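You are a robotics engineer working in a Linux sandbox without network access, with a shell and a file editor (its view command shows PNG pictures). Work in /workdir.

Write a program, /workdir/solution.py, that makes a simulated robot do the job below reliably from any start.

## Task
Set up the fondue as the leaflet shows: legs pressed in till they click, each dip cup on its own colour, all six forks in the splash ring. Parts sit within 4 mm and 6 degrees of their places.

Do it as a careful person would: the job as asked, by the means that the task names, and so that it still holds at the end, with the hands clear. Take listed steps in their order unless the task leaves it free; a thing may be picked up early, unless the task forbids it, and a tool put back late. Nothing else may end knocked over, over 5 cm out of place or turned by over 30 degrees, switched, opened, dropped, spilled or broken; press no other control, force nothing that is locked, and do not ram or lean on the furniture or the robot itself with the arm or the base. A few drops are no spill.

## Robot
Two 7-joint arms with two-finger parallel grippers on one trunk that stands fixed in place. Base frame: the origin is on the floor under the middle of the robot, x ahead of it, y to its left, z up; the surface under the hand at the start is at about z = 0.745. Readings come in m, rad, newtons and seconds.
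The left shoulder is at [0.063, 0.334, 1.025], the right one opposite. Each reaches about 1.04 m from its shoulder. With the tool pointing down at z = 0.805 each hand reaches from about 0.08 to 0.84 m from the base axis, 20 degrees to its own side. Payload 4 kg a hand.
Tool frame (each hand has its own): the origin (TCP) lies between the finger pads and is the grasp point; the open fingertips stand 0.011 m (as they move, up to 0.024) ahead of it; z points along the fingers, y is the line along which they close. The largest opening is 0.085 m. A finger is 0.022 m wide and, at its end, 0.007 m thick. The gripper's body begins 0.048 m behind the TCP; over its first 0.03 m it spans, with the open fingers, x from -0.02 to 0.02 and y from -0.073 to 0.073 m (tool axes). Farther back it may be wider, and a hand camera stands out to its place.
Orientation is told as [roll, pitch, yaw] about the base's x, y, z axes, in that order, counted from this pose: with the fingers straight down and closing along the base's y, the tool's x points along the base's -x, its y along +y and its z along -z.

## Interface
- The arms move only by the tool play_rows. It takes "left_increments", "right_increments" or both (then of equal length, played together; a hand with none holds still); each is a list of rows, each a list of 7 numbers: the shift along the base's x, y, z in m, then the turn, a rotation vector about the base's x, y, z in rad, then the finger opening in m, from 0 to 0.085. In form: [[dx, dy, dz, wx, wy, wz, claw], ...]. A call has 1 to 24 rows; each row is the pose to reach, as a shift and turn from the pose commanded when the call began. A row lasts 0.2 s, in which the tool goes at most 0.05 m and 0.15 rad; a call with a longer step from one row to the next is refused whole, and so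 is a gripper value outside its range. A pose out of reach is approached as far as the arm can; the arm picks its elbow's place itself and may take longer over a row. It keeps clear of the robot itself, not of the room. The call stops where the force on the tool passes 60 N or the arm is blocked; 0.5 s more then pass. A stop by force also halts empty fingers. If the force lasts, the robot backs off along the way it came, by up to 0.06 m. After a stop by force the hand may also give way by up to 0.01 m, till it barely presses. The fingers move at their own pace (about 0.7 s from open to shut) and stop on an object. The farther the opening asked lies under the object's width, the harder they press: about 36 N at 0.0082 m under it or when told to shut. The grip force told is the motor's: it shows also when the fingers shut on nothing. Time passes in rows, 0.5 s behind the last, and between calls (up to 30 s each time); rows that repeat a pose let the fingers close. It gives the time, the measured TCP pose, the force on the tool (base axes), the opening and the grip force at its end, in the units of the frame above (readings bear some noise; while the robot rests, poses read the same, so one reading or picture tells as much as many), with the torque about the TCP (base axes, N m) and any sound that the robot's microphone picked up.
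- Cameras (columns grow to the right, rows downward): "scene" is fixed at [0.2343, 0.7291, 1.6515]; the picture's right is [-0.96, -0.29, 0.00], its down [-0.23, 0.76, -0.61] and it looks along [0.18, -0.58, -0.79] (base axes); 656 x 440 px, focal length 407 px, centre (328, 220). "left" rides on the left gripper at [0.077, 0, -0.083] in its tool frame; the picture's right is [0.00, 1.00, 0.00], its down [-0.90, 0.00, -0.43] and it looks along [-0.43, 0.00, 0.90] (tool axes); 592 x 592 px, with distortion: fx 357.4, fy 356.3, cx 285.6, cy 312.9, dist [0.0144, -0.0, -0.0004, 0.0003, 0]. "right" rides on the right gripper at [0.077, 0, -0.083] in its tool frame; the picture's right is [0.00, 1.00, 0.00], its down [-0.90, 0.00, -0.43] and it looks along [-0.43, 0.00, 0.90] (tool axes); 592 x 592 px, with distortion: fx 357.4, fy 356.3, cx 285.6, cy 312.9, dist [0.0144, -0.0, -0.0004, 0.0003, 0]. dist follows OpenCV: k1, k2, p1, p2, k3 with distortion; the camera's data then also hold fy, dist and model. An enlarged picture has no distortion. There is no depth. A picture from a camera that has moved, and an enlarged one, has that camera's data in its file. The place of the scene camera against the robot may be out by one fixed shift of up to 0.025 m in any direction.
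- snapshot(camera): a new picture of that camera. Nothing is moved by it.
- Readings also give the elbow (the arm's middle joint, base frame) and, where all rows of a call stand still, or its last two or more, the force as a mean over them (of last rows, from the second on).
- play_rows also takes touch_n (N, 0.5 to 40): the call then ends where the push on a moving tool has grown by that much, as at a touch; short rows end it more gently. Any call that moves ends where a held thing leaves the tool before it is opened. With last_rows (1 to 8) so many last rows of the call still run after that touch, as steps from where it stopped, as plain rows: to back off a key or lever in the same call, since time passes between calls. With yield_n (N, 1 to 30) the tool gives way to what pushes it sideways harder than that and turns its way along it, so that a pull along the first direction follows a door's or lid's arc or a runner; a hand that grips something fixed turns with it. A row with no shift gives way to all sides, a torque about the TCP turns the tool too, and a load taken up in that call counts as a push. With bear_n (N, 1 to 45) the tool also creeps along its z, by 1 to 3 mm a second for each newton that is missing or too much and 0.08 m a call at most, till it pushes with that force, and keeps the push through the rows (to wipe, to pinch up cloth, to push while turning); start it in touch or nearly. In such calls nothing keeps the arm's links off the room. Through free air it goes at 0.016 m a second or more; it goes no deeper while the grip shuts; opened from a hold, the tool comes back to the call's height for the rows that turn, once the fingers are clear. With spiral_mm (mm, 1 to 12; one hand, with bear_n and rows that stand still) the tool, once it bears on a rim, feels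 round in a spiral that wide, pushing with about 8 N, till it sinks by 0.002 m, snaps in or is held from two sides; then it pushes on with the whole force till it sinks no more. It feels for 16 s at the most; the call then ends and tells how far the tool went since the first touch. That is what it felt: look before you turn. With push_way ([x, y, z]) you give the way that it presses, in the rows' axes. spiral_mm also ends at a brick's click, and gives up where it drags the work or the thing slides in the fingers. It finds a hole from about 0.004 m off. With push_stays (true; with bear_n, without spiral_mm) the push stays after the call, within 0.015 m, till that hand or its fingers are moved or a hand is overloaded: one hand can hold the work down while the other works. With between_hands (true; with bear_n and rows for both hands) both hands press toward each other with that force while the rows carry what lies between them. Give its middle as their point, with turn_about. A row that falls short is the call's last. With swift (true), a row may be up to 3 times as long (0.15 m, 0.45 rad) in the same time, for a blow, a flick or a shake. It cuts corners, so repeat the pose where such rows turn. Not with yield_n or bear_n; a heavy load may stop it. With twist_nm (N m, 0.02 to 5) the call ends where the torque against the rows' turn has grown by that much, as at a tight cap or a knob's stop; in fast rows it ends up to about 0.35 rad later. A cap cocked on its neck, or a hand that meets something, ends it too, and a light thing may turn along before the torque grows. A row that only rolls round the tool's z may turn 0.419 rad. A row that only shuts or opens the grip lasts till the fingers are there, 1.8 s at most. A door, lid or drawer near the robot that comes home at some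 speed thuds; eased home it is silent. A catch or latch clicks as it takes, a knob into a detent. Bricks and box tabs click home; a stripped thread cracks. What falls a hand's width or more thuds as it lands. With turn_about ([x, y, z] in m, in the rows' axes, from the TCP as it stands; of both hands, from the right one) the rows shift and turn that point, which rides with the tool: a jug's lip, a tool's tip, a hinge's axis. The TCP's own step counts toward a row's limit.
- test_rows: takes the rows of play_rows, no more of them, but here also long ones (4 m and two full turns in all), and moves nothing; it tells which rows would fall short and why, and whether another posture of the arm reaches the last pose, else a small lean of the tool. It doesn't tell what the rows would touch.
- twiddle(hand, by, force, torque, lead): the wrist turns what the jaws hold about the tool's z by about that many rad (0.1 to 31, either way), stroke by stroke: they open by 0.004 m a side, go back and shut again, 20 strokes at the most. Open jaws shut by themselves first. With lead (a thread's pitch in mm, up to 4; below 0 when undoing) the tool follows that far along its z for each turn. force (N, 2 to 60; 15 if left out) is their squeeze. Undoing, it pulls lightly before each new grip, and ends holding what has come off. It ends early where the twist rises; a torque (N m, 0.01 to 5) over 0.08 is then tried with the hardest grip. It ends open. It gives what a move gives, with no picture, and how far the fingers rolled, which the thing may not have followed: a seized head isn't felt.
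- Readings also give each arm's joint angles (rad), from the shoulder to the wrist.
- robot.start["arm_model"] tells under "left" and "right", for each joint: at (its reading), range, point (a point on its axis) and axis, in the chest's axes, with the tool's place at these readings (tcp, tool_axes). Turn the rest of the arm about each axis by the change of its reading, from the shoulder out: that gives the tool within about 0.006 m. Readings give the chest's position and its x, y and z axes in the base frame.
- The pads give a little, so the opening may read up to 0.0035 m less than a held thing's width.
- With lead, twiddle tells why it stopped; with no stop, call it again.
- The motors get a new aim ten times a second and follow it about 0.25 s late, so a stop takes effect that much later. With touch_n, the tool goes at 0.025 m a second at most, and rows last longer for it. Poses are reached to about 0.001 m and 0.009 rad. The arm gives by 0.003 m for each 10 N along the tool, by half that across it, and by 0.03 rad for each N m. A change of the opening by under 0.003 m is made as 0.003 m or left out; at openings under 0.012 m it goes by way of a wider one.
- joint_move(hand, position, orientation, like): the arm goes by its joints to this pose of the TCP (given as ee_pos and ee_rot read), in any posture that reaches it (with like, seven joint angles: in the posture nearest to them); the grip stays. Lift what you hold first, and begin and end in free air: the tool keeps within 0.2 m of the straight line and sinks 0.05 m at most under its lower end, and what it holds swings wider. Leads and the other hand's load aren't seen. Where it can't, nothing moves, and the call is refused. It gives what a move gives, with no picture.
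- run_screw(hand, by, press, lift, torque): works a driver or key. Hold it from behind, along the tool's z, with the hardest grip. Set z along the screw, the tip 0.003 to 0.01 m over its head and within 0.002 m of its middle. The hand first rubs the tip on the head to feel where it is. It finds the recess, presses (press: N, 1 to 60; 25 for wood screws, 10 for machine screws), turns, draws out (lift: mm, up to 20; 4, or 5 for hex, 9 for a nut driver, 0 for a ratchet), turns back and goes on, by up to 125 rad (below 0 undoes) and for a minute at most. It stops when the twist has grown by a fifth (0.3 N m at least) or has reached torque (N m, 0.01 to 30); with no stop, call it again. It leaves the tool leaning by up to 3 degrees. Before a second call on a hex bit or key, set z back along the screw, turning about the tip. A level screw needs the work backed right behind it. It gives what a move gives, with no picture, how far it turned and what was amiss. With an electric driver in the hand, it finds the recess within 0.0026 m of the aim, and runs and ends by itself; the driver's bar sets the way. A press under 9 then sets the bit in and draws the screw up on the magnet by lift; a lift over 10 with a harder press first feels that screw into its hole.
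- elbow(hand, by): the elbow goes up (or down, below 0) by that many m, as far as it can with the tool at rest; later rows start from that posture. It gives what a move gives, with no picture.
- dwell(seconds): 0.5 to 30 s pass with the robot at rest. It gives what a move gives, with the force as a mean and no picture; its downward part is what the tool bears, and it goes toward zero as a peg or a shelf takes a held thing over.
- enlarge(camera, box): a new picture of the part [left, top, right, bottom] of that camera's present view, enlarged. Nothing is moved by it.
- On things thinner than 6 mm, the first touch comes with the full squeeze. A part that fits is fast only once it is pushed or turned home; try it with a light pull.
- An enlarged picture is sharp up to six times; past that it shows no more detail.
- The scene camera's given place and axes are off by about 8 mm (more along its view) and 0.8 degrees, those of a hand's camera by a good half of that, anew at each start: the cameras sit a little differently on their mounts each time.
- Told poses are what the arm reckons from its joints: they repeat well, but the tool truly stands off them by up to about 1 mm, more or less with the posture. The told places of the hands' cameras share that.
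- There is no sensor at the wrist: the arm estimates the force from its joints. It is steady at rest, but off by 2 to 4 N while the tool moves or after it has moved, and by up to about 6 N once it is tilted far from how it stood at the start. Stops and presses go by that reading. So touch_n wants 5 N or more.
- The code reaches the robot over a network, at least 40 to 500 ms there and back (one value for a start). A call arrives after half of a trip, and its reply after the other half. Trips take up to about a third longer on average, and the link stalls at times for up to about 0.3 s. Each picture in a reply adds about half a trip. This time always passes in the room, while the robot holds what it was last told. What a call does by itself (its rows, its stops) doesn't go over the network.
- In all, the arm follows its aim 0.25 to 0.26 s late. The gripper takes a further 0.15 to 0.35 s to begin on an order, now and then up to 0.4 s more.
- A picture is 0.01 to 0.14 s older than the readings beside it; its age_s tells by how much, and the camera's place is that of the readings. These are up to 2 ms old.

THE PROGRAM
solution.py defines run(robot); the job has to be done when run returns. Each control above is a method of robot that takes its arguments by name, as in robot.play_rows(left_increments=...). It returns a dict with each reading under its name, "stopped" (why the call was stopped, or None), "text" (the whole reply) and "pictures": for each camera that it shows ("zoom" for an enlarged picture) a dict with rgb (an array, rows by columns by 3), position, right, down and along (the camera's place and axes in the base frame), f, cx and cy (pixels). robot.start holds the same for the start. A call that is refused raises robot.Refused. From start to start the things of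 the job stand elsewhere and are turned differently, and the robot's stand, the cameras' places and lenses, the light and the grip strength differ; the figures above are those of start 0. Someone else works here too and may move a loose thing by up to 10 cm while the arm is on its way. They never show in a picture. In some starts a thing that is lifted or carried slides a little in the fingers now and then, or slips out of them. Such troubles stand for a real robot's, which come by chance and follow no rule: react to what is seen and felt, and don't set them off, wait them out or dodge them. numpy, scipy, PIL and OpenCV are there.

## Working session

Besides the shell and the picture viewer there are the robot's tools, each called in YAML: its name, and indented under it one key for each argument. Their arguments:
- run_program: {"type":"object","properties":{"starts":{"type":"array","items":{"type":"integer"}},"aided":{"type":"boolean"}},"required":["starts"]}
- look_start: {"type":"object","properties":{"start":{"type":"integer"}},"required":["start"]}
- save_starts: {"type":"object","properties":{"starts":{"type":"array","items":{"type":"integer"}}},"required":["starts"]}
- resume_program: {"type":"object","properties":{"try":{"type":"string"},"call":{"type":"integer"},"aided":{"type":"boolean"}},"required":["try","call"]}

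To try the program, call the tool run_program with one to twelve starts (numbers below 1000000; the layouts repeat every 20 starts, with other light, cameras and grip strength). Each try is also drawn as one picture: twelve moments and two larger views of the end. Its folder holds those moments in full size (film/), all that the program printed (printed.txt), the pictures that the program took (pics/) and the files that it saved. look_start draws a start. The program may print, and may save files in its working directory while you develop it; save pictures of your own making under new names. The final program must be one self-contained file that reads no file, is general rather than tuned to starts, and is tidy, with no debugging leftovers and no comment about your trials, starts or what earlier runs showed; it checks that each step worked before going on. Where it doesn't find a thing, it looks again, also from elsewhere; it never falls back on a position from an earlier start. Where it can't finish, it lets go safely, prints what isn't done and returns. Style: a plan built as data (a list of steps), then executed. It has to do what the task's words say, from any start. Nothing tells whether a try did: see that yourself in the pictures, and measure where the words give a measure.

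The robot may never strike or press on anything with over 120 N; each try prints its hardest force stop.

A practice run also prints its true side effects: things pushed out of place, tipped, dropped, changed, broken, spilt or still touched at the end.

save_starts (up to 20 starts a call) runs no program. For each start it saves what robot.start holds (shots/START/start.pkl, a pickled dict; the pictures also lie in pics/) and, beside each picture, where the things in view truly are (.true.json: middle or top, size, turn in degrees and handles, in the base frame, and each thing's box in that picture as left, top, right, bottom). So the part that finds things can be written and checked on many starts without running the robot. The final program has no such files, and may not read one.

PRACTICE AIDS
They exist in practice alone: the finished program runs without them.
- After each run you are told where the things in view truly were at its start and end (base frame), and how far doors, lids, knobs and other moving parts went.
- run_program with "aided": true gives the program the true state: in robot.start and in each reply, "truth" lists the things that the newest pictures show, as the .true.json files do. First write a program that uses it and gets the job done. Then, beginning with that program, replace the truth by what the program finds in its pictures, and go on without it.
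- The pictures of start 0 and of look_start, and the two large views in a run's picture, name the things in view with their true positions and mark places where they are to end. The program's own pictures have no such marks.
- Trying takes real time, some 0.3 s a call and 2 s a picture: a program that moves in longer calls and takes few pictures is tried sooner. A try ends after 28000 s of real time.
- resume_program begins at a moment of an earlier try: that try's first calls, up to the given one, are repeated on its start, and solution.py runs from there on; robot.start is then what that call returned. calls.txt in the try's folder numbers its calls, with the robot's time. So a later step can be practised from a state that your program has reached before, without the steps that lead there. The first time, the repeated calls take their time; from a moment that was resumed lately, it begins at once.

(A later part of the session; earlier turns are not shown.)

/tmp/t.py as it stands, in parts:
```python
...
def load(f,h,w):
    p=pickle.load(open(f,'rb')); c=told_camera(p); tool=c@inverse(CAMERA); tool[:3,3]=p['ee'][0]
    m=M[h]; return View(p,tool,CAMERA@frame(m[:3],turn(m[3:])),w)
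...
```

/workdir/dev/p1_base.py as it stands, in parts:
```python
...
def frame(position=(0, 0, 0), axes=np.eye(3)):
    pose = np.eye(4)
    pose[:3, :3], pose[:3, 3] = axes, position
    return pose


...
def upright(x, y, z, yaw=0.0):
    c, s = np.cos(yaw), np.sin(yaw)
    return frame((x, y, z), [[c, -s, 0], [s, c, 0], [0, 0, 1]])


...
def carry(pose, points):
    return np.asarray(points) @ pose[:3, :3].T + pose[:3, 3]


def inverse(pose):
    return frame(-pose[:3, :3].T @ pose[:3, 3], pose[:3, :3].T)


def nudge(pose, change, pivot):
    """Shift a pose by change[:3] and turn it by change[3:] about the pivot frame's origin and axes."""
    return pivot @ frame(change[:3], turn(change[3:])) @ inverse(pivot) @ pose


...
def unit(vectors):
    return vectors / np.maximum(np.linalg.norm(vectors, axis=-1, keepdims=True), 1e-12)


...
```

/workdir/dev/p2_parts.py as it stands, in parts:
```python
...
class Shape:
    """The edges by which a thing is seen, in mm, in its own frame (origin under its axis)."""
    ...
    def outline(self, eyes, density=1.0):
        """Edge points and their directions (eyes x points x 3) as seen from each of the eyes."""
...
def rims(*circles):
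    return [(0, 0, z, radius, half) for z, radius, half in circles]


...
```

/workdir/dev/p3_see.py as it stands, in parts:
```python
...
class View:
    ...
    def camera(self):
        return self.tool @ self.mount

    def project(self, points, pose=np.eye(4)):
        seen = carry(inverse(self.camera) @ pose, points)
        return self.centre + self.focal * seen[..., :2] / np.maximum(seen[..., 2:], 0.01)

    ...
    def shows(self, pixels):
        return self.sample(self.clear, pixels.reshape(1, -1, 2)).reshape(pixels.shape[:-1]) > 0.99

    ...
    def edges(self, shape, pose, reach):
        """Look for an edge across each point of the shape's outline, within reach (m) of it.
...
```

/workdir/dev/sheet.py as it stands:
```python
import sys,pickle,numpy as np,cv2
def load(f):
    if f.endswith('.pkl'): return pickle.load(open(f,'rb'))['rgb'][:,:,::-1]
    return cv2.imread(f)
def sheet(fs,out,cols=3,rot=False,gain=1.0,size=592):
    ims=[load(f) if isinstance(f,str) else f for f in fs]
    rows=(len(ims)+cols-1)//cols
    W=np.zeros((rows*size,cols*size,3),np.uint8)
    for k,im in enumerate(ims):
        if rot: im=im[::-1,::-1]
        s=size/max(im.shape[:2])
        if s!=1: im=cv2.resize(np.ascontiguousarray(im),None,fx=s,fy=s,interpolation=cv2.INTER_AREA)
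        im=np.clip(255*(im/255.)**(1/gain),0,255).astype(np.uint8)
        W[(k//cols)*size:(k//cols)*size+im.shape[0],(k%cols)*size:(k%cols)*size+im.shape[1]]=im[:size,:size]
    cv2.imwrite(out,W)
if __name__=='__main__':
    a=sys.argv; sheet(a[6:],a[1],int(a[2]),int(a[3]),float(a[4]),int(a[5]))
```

View /tmp/a.png

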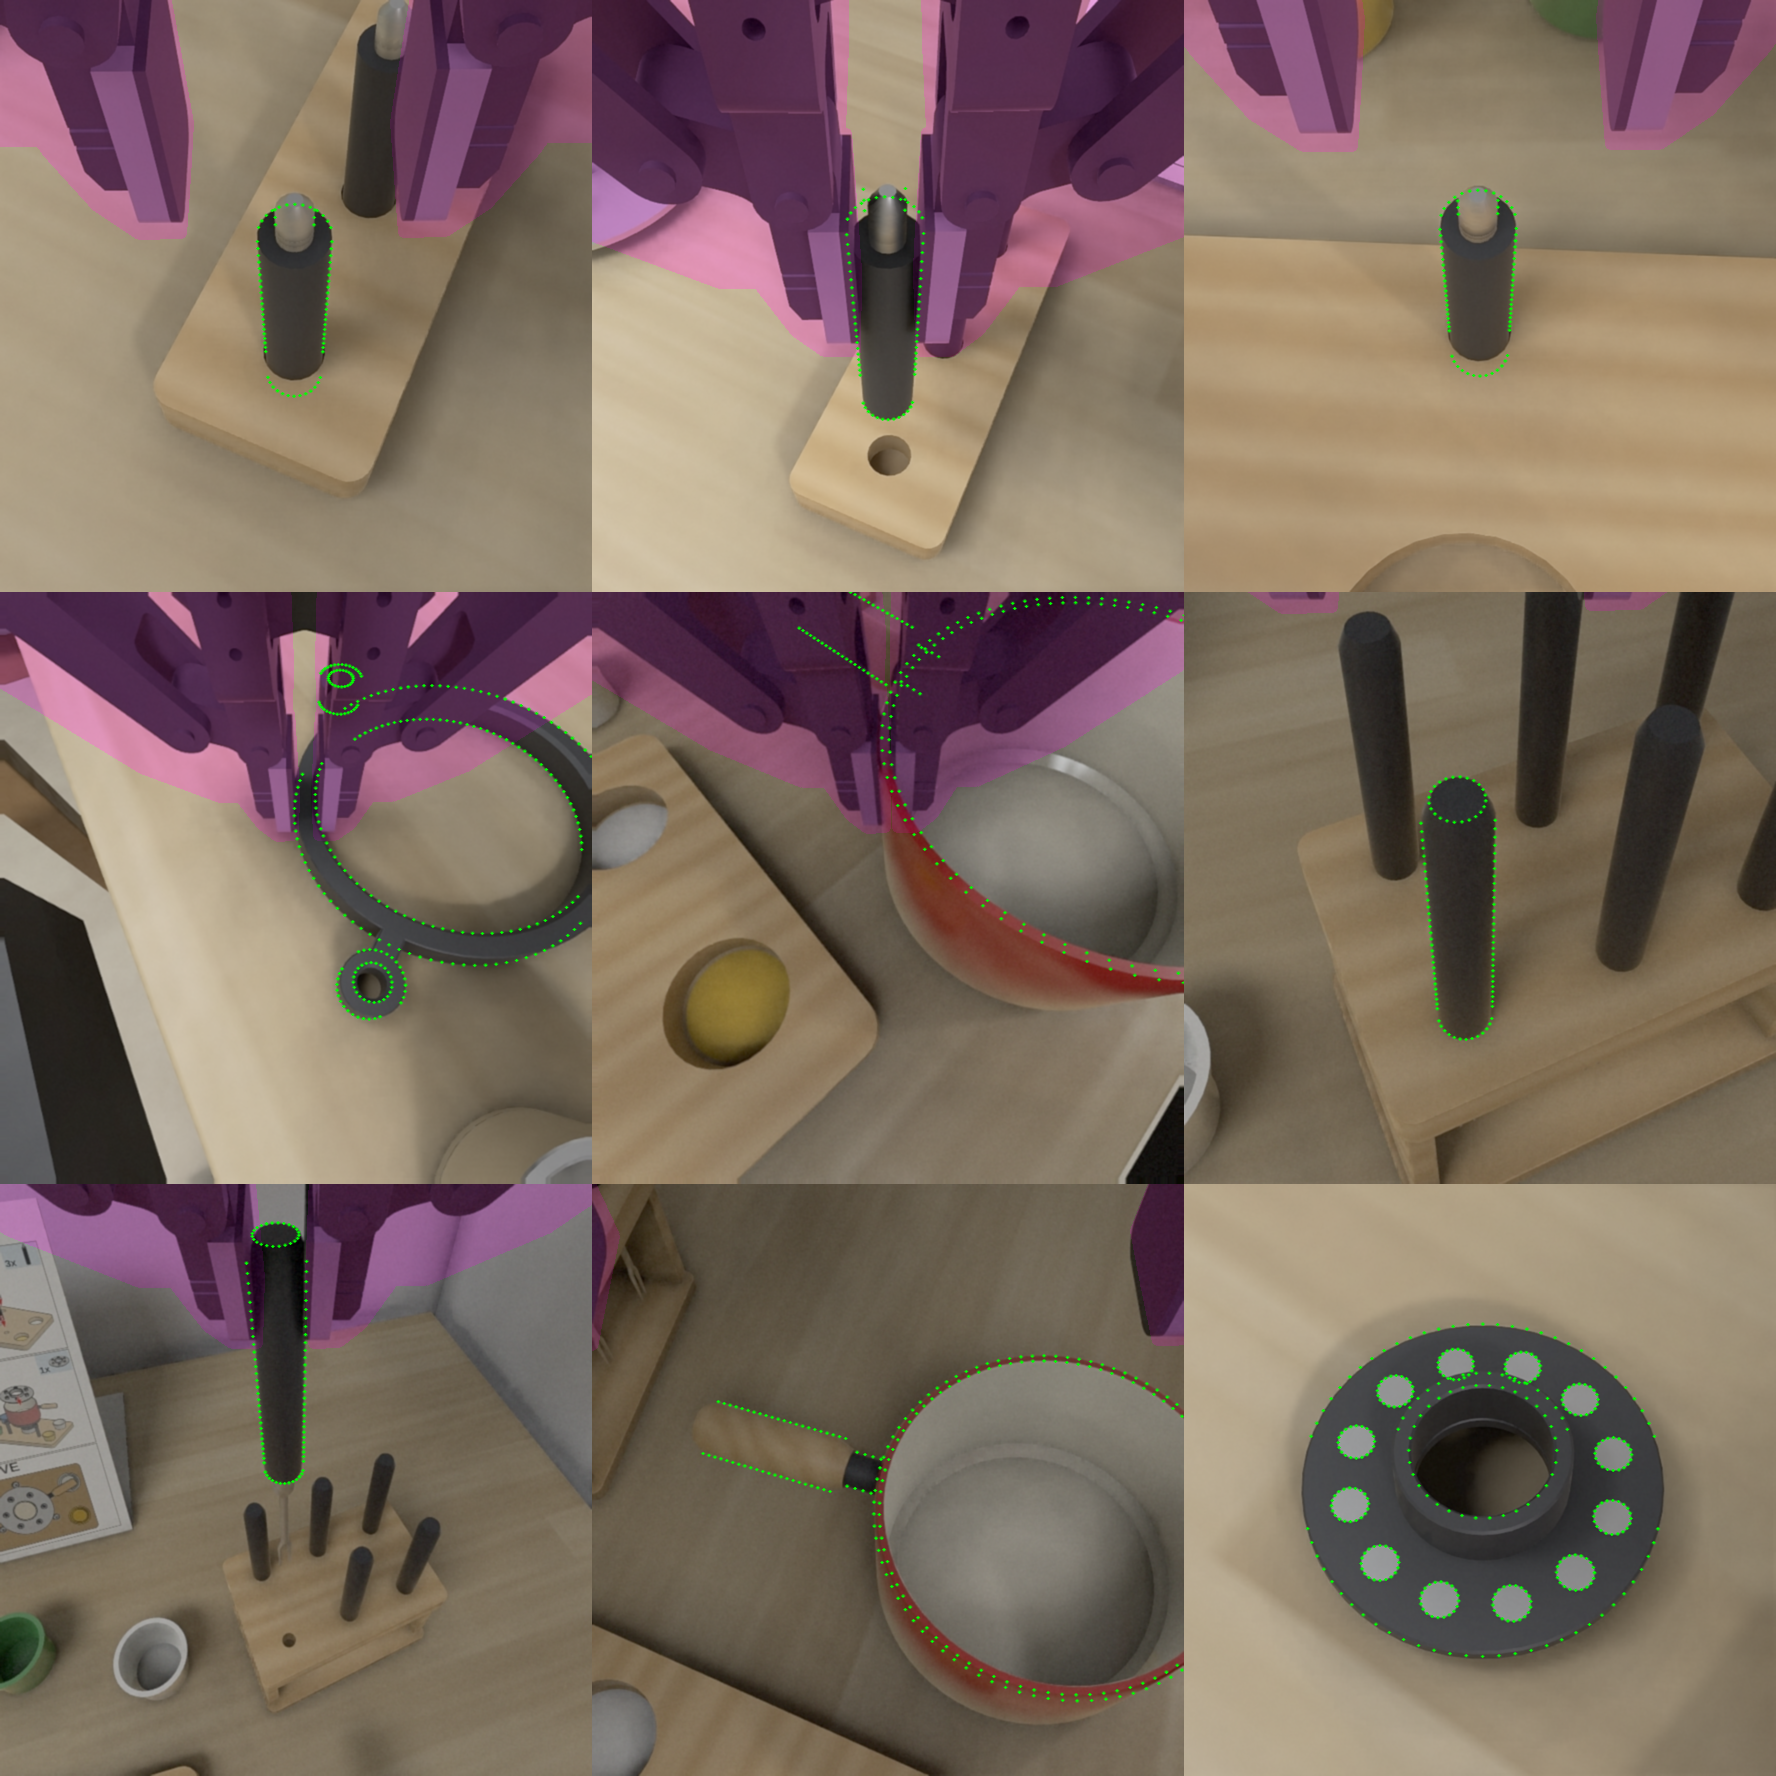

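```bash
cd /workdir; cat > dev/crop.py <<'E'
import sys,pickle,cv2,numpy as np
sys.path.insert(0,'dev'); import sheet
# crop.py out cols file x0 y0 size ... (coordinates in the 180-rotated picture)
a=sys.argv; ims=[]
for i in range(3,len(a),4):
    im=sheet.load(a[i])[::-1,::-1]; x,y,s=map(int,a[i+1:i+4])
    ims.append(cv2.resize(np.ascontiguousarray(im[y:y+s,x:x+s]),(592,592),interpolation=cv2.INTER_CUBIC))
sheet.sheet(ims,a[1],int(a[2]),0,1.6,592)
E
R=runs/007_start0; python3 dev/crop.py /tmp/a.png 3 $R/leg_up.pkl 165 170 260 $R/leg_grip.pkl 165 170 260 $R/leg_hover.pkl 165 170 300 $R/leg_in.pkl 165 170 260 $R/fork_up.pkl 180 220 220 $R/fork_tip.pkl 0 0 592
```

```text
(no output)
```

View /tmp/a.png

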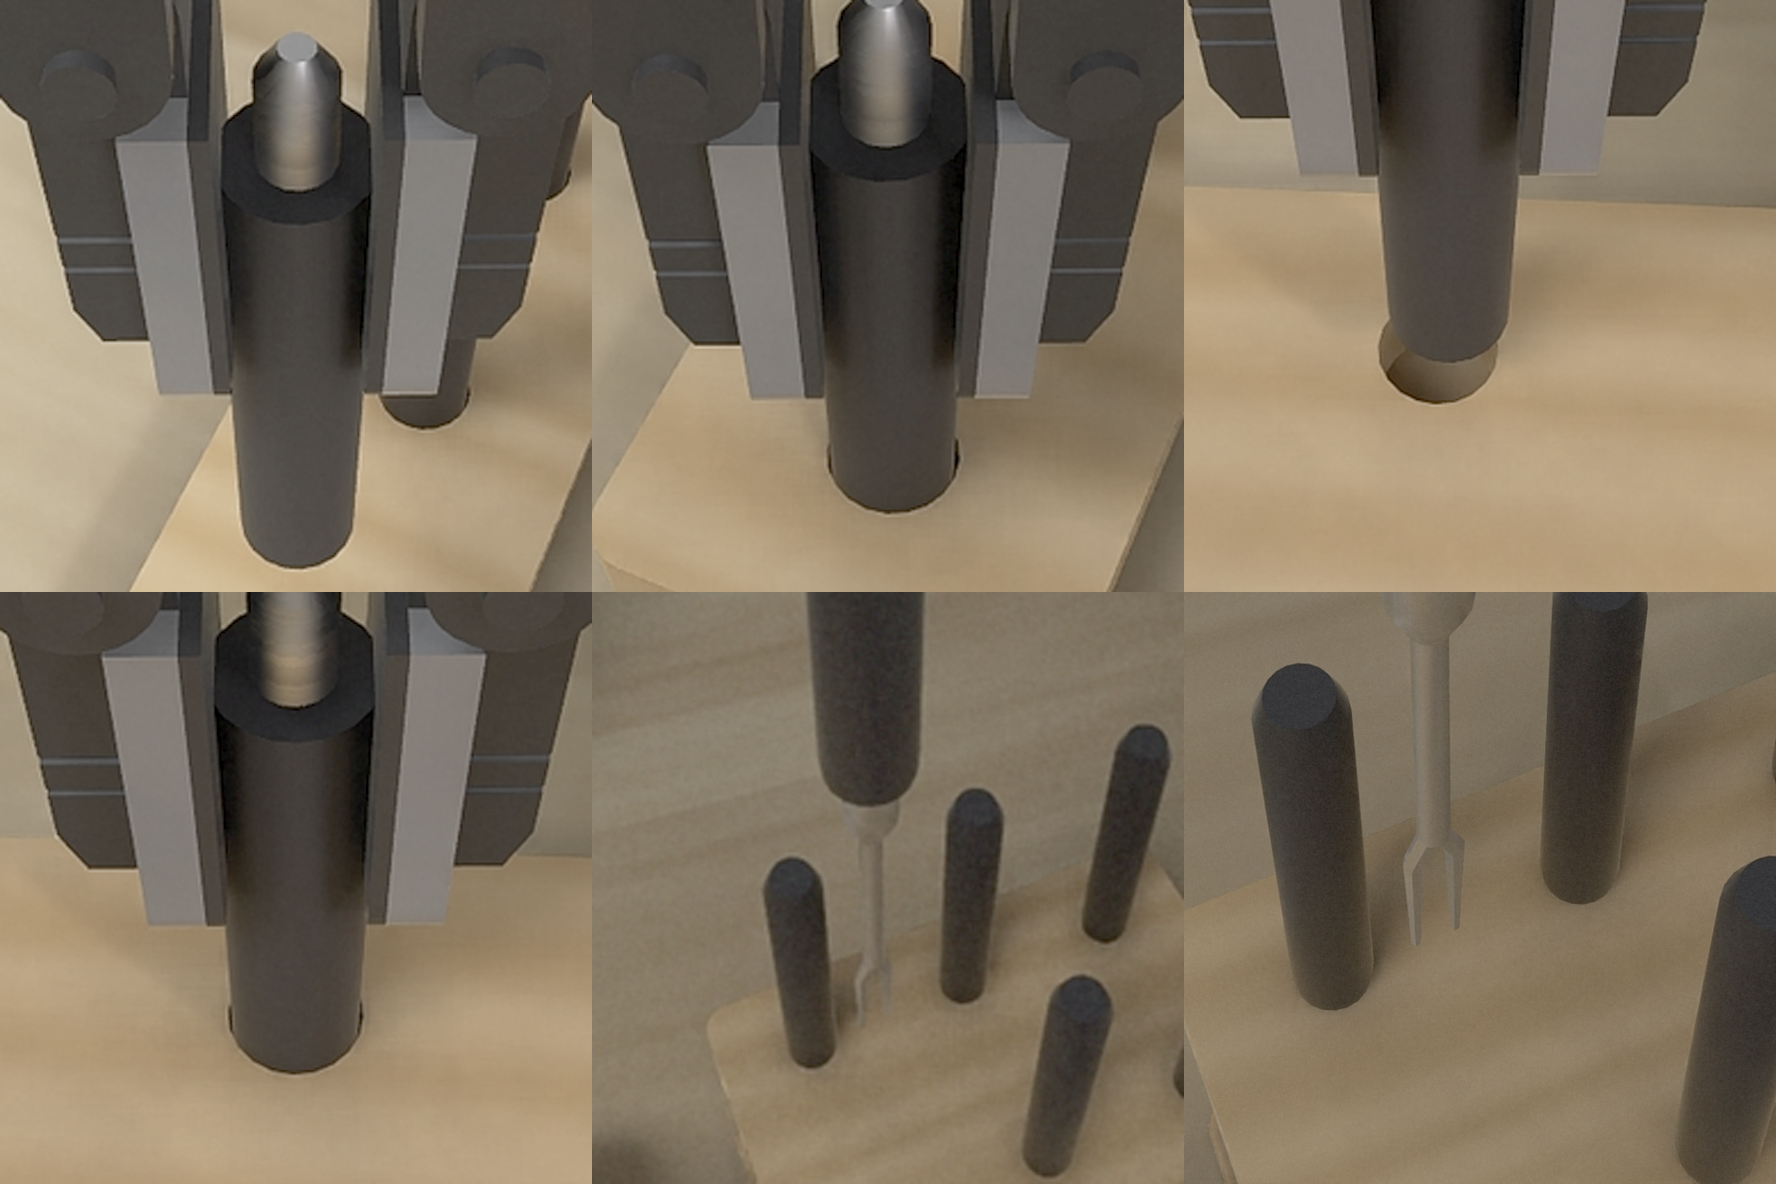

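```bash
cd /workdir
cat > dev/shapefit.py <<'E'
import sys; sys.path.insert(0,'dev')
from tv import *
import sheet
from scipy.optimize import least_squares
def edges2(self,shape,pose,reach):
    pts=shape.outline(carry(inverse(pose),self.camera[:3,3]))[0][0]
    p,f,a,pl=self.edges(shape,pose,reach)
    idx=np.array([np.argmin(np.abs(pts-q).sum(1)) for q in p[pl]],int)
    return idx,f[pl],a[pl],len(pts)
def bundle(par,obs,reaches=(1.5,1,.6,.4,.3),fixed=()):
    """obs: list of (view, fn(par)->(shape,pose))"""
    names=[k for k in par if k not in fixed]; x0=np.array([par[k] for k in names],float); x=x0.copy()
    P=lambda x:{**par,**dict(zip(names,x))}
    for r in reaches:
        cor=[edges2(v,*fn(P(x)),r*MM) for v,fn in obs]; xs=x.copy()
        def res(x):
            out=[]
            for (v,fn),(idx,f,a,n) in zip(obs,cor):
                s,pose=fn(P(x)); pts=s.outline(carry(inverse(pose),v.camera[:3,3]))[0][0]
                out.append(((v.project(pts[idx],pose)-f)*a).sum(1))
            return np.concatenate(out)
        for it in range(2):
            m=res(x); J=np.array([(res(x+1e-4*e)-m)*1e4 for e in np.eye(len(x))]).T; d=np.zeros(len(x))
            sc=max(.5,r)
            for _ in range(8):
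                w=1/(1+((m+J@d)/sc)**2); H=(J.T*w)@J+np.eye(len(x))*.05; d=-np.linalg.solve(H,(J.T*w)@m+.05*(x-x0))
            x=x+d
    m=res(x); sd=np.sqrt(np.diag(np.linalg.inv(H)))*.7
    print('n',len(m),'med',np.median(abs(m)).round(2),' '.join(f'{k}={v:.2f}±{s:.2f}' for k,v,s in zip(names,x,sd)))
    return P(x)
# point counts must not depend on the parameters
def _outline(self,eyes,density=1.0):
        eyes = np.atleast_2d(eyes) / MM
        points, ways = [], []
        for x, y, z, radius, half in self.circles:
            count = 48 if half==WHOLE else 24
            bearing = np.arctan2(eyes[:, 1] - y, eyes[:, 0] - x)[:, None] + (np.pi if half == FAR else 0)
            spread = np.pi * (1 - 1 / count) if half == WHOLE else 1.3
            angles = bearing + np.linspace(-spread, spread, count)
            cos, sin = np.cos(angles), np.sin(angles)
            points.append(np.stack([x + radius * cos, y + radius * sin, z + 0 * cos], -1))
            ways.append(np.stack([-sin, cos, 0 * cos], -1))
        for start, end, radius in self.rods + [(*line, 0) for line in self.lines]:
            axis = np.subtract(end, start)
            middle = np.linspace(start, end, 20)
            side = radius * unit(np.cross(axis, eyes - start))[:, None]
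            for sign in (-1, 1) if radius else (1,):
                points.append(middle + sign * side)
                ways.append(np.broadcast_to(unit(axis), points[-1].shape))
        return np.concatenate(points, 1) * MM, np.concatenate(ways, 1)
Shape.outline=_outline
def show(par,obs,out='/tmp/a.png',cols=3,crop=None):
    ims={}
    for v,fn in obs: ims.setdefault(id(v),(v,[]))[1].append(fn(par))
    L=[]
    for v,it in ims.values():
        im=np.clip(255*(np.clip(v.image,0,255)/255)**.6,0,255).astype(np.uint8)[:,:,::-1]
        U=np.vstack([v.project(s.outline(carry(inverse(p),v.camera[:3,3]))[0][0],p) for s,p in it]); U=U[v.shows(U)]
        lo=U.min(0)-15; s=(U.max(0)+15-lo).max(); lo=(U.max(0)+U.min(0))/2-s/2; k=592/s
        im=cv2.warpAffine(np.ascontiguousarray(im),np.array([[k,0,-k*lo[0]],[0,k,-k*lo[1]]]),(592,592),flags=cv2.INTER_CUBIC)
        for u in (U-lo)*k: cv2.circle(im,tuple((u*16).astype(int)),14,(0,255,0),-1,cv2.LINE_AA,4)
        L.append(im)
    sheet.sheet(L,out,cols,1,1,592)
def up(x,y,z,yaw=0): return upright(x*MM,y*MM,z*MM,yaw*DEG)
E
cat > /tmp/leg.py <<'E'
import sys; sys.path.insert(0,'dev')
from shapefit import *
R='runs/007_start0/'
def leg(p,low):
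    # origin: shoulder
    c=rims((0,p['r'],WHOLE),(p['tip'],p['rt'],WHOLE),(0,p['rp'],NEAR),(low,p['r'],NEAR))
    return Shape(c,rods=[((0,0,low+3),(0,0,-3),p['r']),((0,0,1.5),(0,0,p['tip']-4),p['rp'])])
par=dict(r=6.9,rp=3.9,rt=1.5,tip=12,rack=760,x=511.2,y=280.8,z=816,xu=510.5,yu=280.3,zu=871.5,L=66,xd=473,yd=4.9,zd=820,xi=473.5,yi=4.8,zi=821)
V={n:load(R+n+'.pkl','L',w) for n,w in(('leg_pre',.035),('leg_grip',.0137),('leg_up',.0137),('leg_done',.035),('leg_in',.0137))}
for n in('leg_grip','leg_up','leg_in'): V[n].clear[:]=1
for i in range(3): V[i]=load(f'runs/006_start0/legs{i}.pkl','L',.085)
rack=lambda p:(leg(p,p['rack']-p['z']),up(p['x'],p['y'],p['z']))
obs=[(V[n],rack) for n in('leg_pre','leg_grip',0,1,2)]
obs+=[(V['leg_up'],lambda p:(leg(p,-p['L']),up(p['xu'],p['yu'],p['zu']))),(V['leg_done'],lambda p:(leg(p,766-p['zd']),up(p['xd'],p['yd'],p['zd']))),(V['leg_in'],lambda p:(leg(p,766-p['zi']),up(p['xi'],p['yi'],p['zi'])))]
p=bundle(par,obs); show(p,obs,cols=3)
E
python3 /tmp/leg.py
```

```text
n 1642 med 0.42 r=6.99±0.01 rp=3.49±0.01 rt=1.49±0.01 tip=11.99±0.03 rack=760.34±0.10 x=511.32±0.02 y=280.61±0.01 z=816.91±0.03 xu=511.39±0.18 yu=280.30±0.10 zu=871.88±0.23 L=66.01±0.28 xd=473.25±0.05 yd=4.95±0.01 zd=822.31±0.11 xi=473.01±0.06 yi=4.60±0.02 zi=821.85±0.07
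```

View /tmp/a.png

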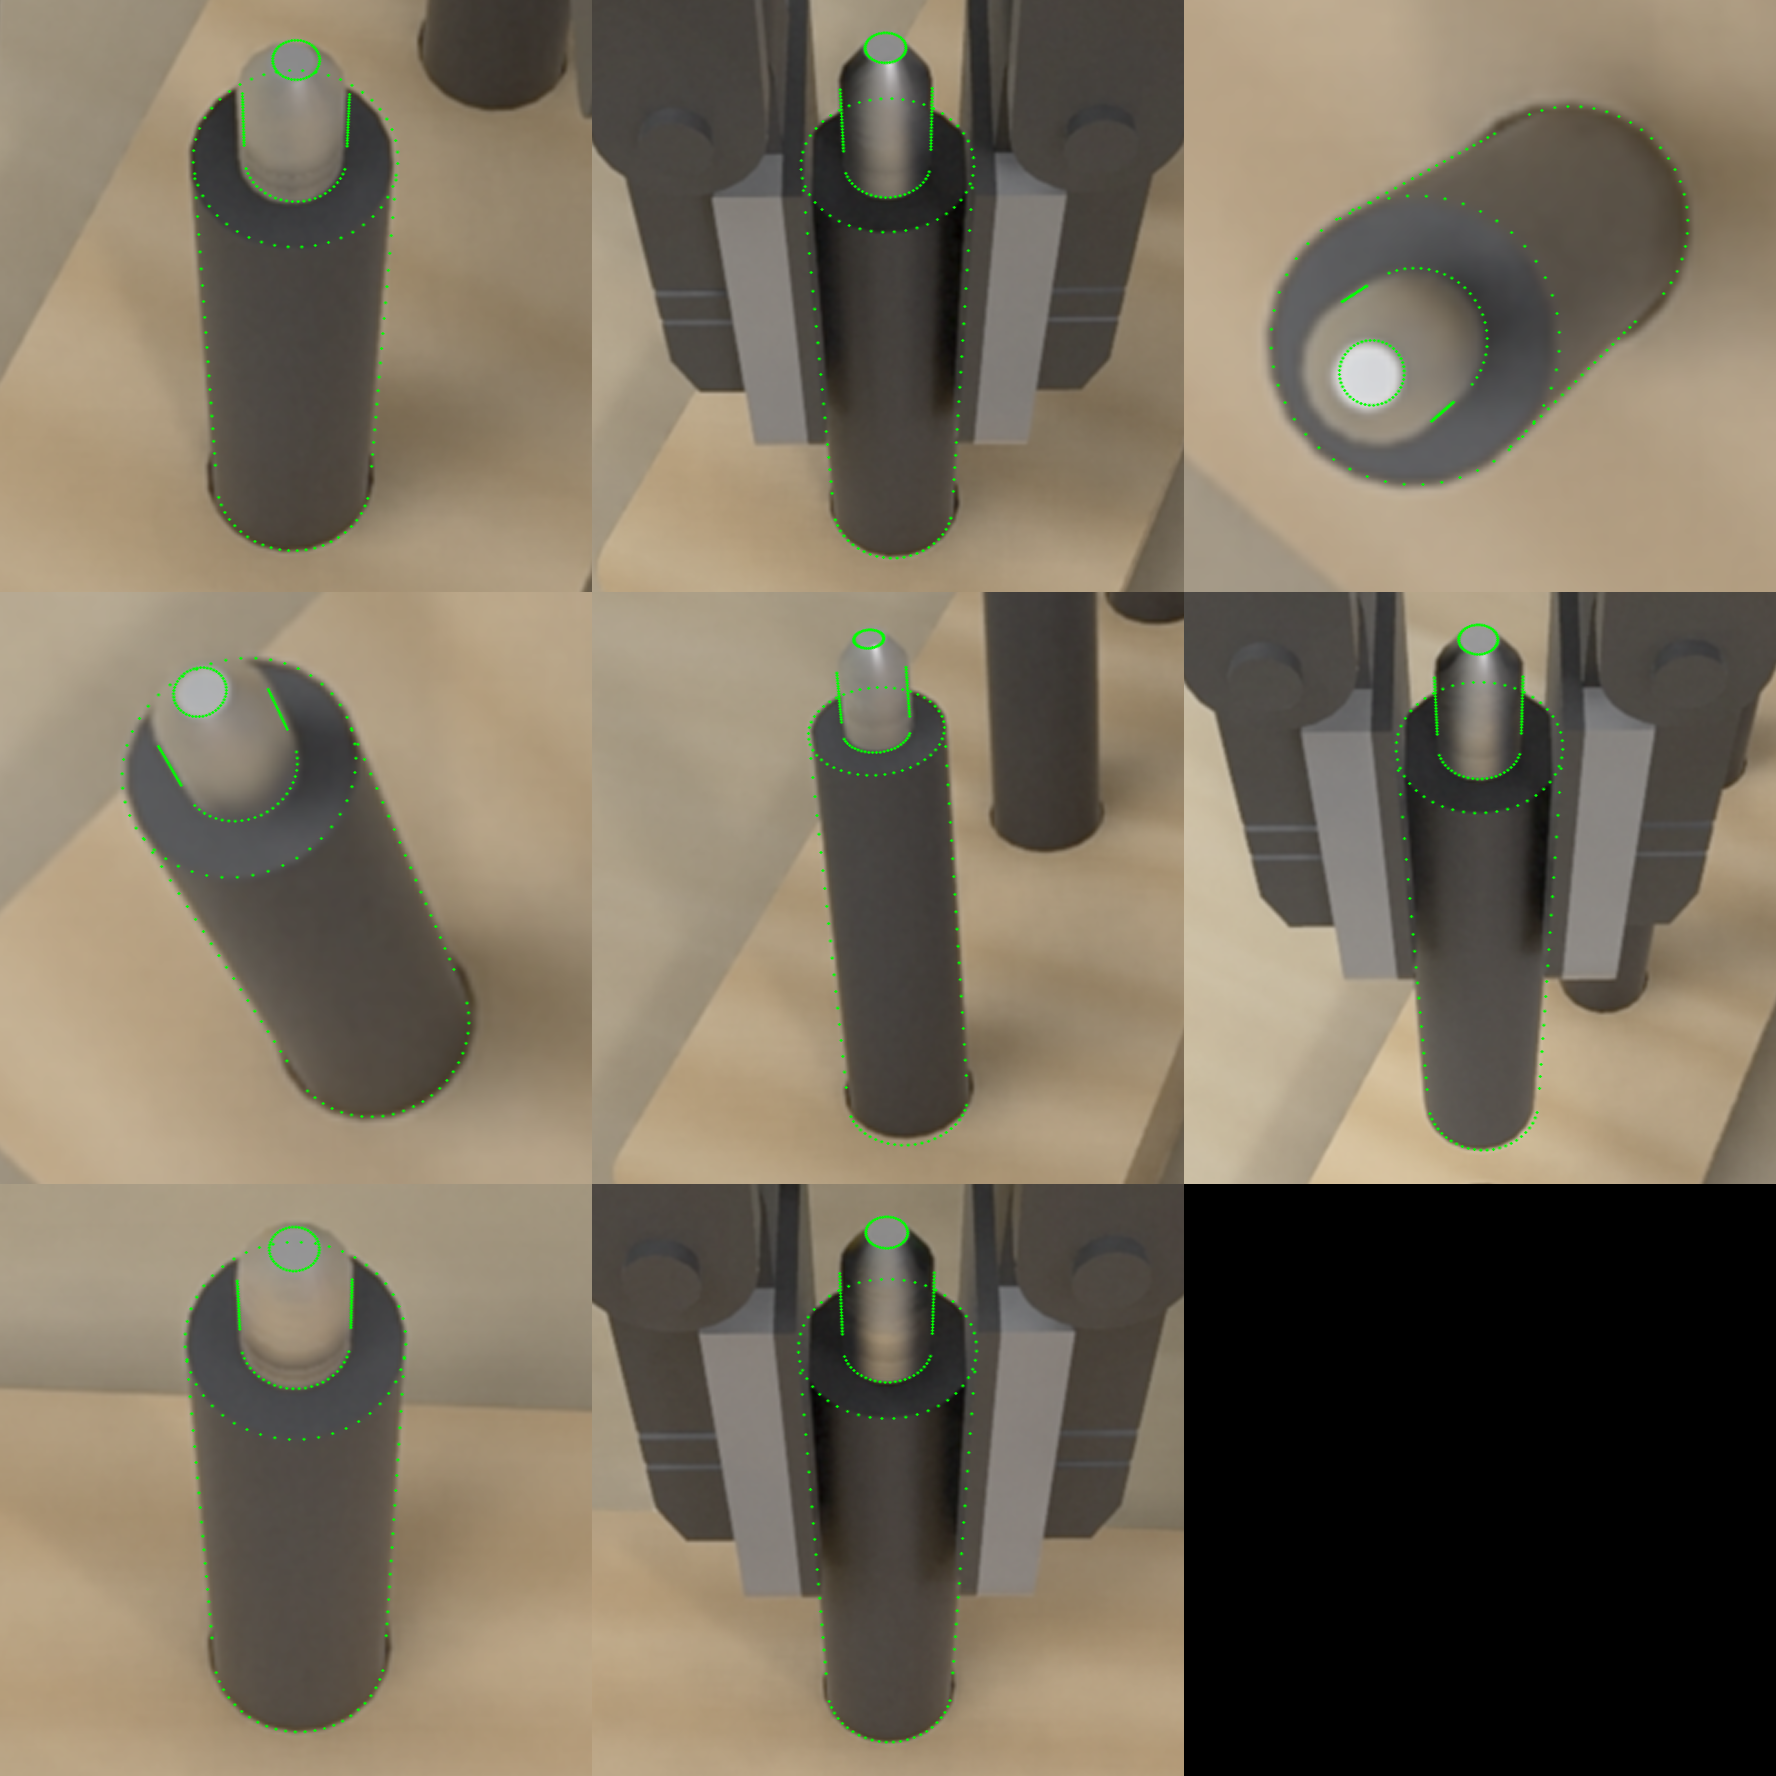

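```bash
cd /workdir; cat > /tmp/fork.py <<'E'
import sys; sys.path.insert(0,'dev')
from shapefit import *
R='runs/007_start0/'
def fork(p):
    c=rims((170,p['rt'],WHOLE),(p['zb'],p['rb'],NEAR),(p['zs'],p['r'],FAR))
    return Shape(c,rods=[((0,0,p['zb']+6),(0,0,162),p['r'])])
par=dict(r=7,rt=4.7,zb=80,rb=6.8,zs=165,z=757)
T=[(523,-234),(528,-278),(533,-323),(573,-228),(578,-273),(583,-317)]
for i,(x,y) in enumerate(T): par.update({f'x{i}':x+.7,f'y{i}':y+.7})
V={n:load(R+n+'.pkl','R',w) for n,w in(('fork_pre',.035),('fork_grip',.0137),('fork_up',.0137),('fork_tip',.0137))}
for i in range(3): V[i]=load(f'runs/006_start0/forks{i}.pkl','R',.085)
obs=[(V[n],lambda p,i=i:(fork(p),up(p[f'x{i}'],p[f'y{i}'],p['z']))) for n in('fork_pre','fork_up','fork_tip',0,1,2) for i in range(6) if i or n not in('fork_up','fork_tip')]
p=bundle(par,obs,(2.5,2,1.5,1,.6,.4,.3)); show(p,obs,cols=3)
E
python3 /tmp/fork.py
```

```text
n 2515 med 0.43 r=6.66±0.01 rt=5.01±0.01 zb=80.06±0.07 rb=6.21±0.03 zs=165.80±0.05 z=756.90±0.02 x0=524.56±0.02 y0=-232.60±0.02 x1=529.02±0.02 y1=-276.78±0.03 x2=533.81±0.02 y2=-322.21±0.03 x3=574.33±0.02 y3=-227.45±0.02 x4=578.96±0.02 y4=-272.31±0.02 x5=583.57±0.02 y5=-317.10±0.03
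```

View /tmp/a.png

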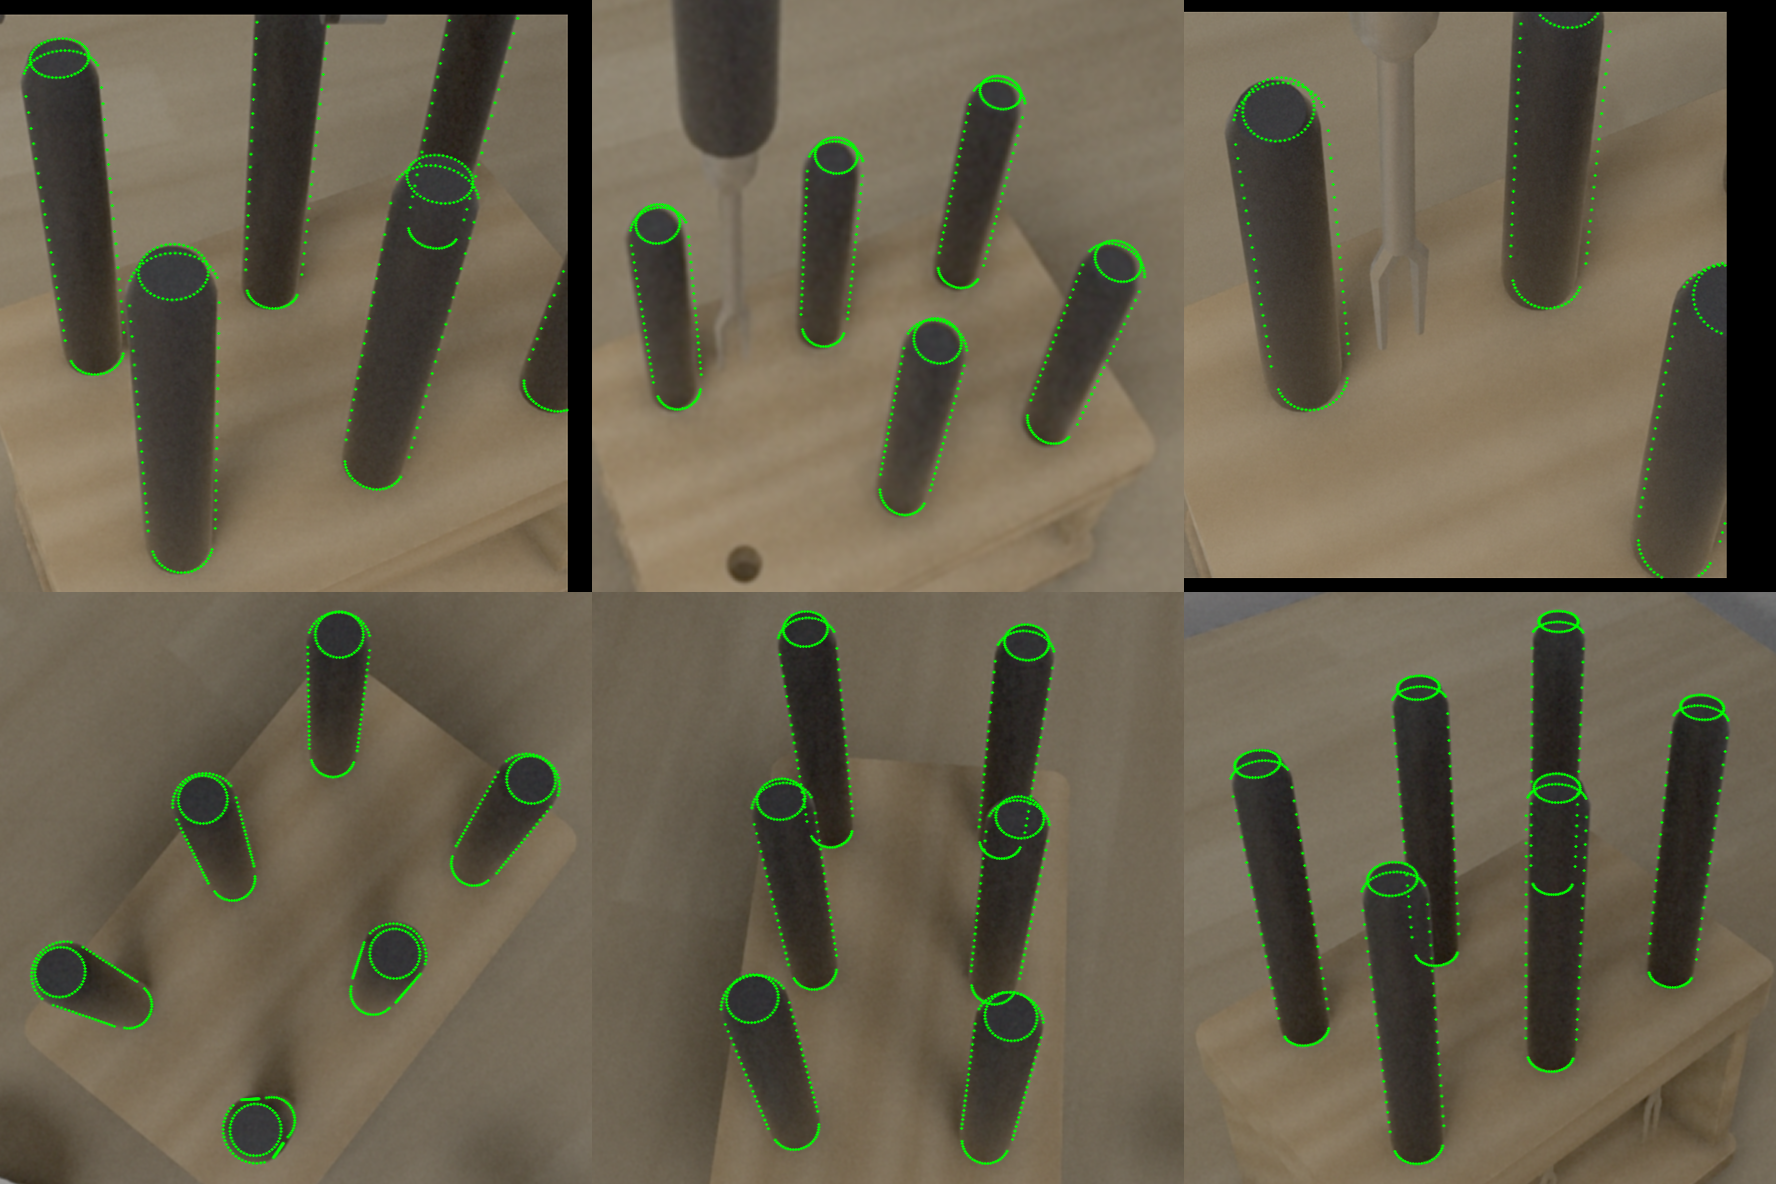

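```bash
cd /workdir; cat > /tmp/fork2.py <<'E'
import sys; sys.path.insert(0,'dev')
from shapefit import *
R='runs/007_start0/'
def fork(p):
    c=rims((170,5,WHOLE),(80,p['rb'],NEAR),(p['zf'],p['rf'],NEAR))
    t=p['t']
    return Shape(c,rods=[((0,0,84),(0,0,100),p['r1']),((0,0,100),(0,0,125),p['r2']),((0,0,125),(0,0,160),p['r3']),((0,0,26),(0,0,60),p['rs'])]+[((s*t,0,1),(s*t,0,15),p['rt']) for s in(-1,1)])
par=dict(r1=6.5,r2=6.7,r3=6.9,rb=6.3,zf=68,rf=2.2,rs=2,t=2.9,rt=.7,x=523.6,y=-232.3,z=956,yaw=-83,a=0,b=0)
V={n:load(R+n+'.pkl','R',w) for n,w in(('fork_up',.0137),('fork_tip',.0137))}
V['fork_up'].clear[:]=1
def pose(p):
    T=up(p['x'],p['y'],p['z'],p['yaw']); return nudge(T,np.array([0,0,0,p['a']*1e-3,p['b']*1e-3,0]),frame(carry(T,[0,0,.16])))
obs=[(V[n],lambda p:(fork(p),pose(p))) for n in V]
p=bundle(par,obs,(2,1.5,1,.6,.4,.3),fixed=('yaw',)); show(p,obs,'/tmp/b.png',cols=2)
def pot(p):
    return Shape(rims((p['zi'],p['ri'],WHOLE),(85,p['ro'],FAR),(p['zn'],p['rn'],NEAR),(p['zf'],p['rf'],FAR)),rods=[((92,0,p['zh']),(138,0,p['zh']),p['rh']),((70,0,p['zh']),(80,0,p['zh']),p['rk'])])
par=dict(zi=84.3,ri=64.5,ro=67,zn=85,rn=67,zh=68,rh=11,rk=7,x=299.3,y=-241,yaw=1.1,zf=10,rf=60)
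V={i:load(f'runs/006_start0/pot{i}.pkl','R',.085) for i in range(3)}
V[3]=load(R+'pot_grip.pkl','R',.0034)
obs=[(V[n],lambda p:(pot(p),up(p['x'],p['y'],745,p['yaw']))) for n in V]
p=bundle(par,obs,(2,1.5,1,.6,.4,.3)); show(p,obs,'/tmp/c.png',cols=2)
sheet.sheet(['/tmp/b.png','/tmp/c.png'],'/tmp/a.png',2,0,1,950)
E
python3 /tmp/fork2.py
```

```text
n 441 med 0.2 r1=6.68±0.04 r2=6.69±0.04 r3=6.65±0.05 rb=6.35±0.17 zf=66.62±0.40 rf=3.39±0.06 rs=1.72±0.01 t=3.15±0.02 rt=-0.00±0.01 x=524.14±0.36 y=-232.47±0.10 z=955.82±0.21 a=10.82±0.67 b=-1.31±2.27
n 466 med 0.23 zi=83.80±0.10 ri=63.65±0.03 ro=65.61±0.06 zn=84.50±0.16 rn=66.65±0.05 zh=62.59±0.13 rh=10.85±0.04 rk=6.87±0.03 x=299.65±0.03 y=-242.07±0.04 yaw=0.66±0.03 zf=9.46±0.28 rf=58.37±0.14
```

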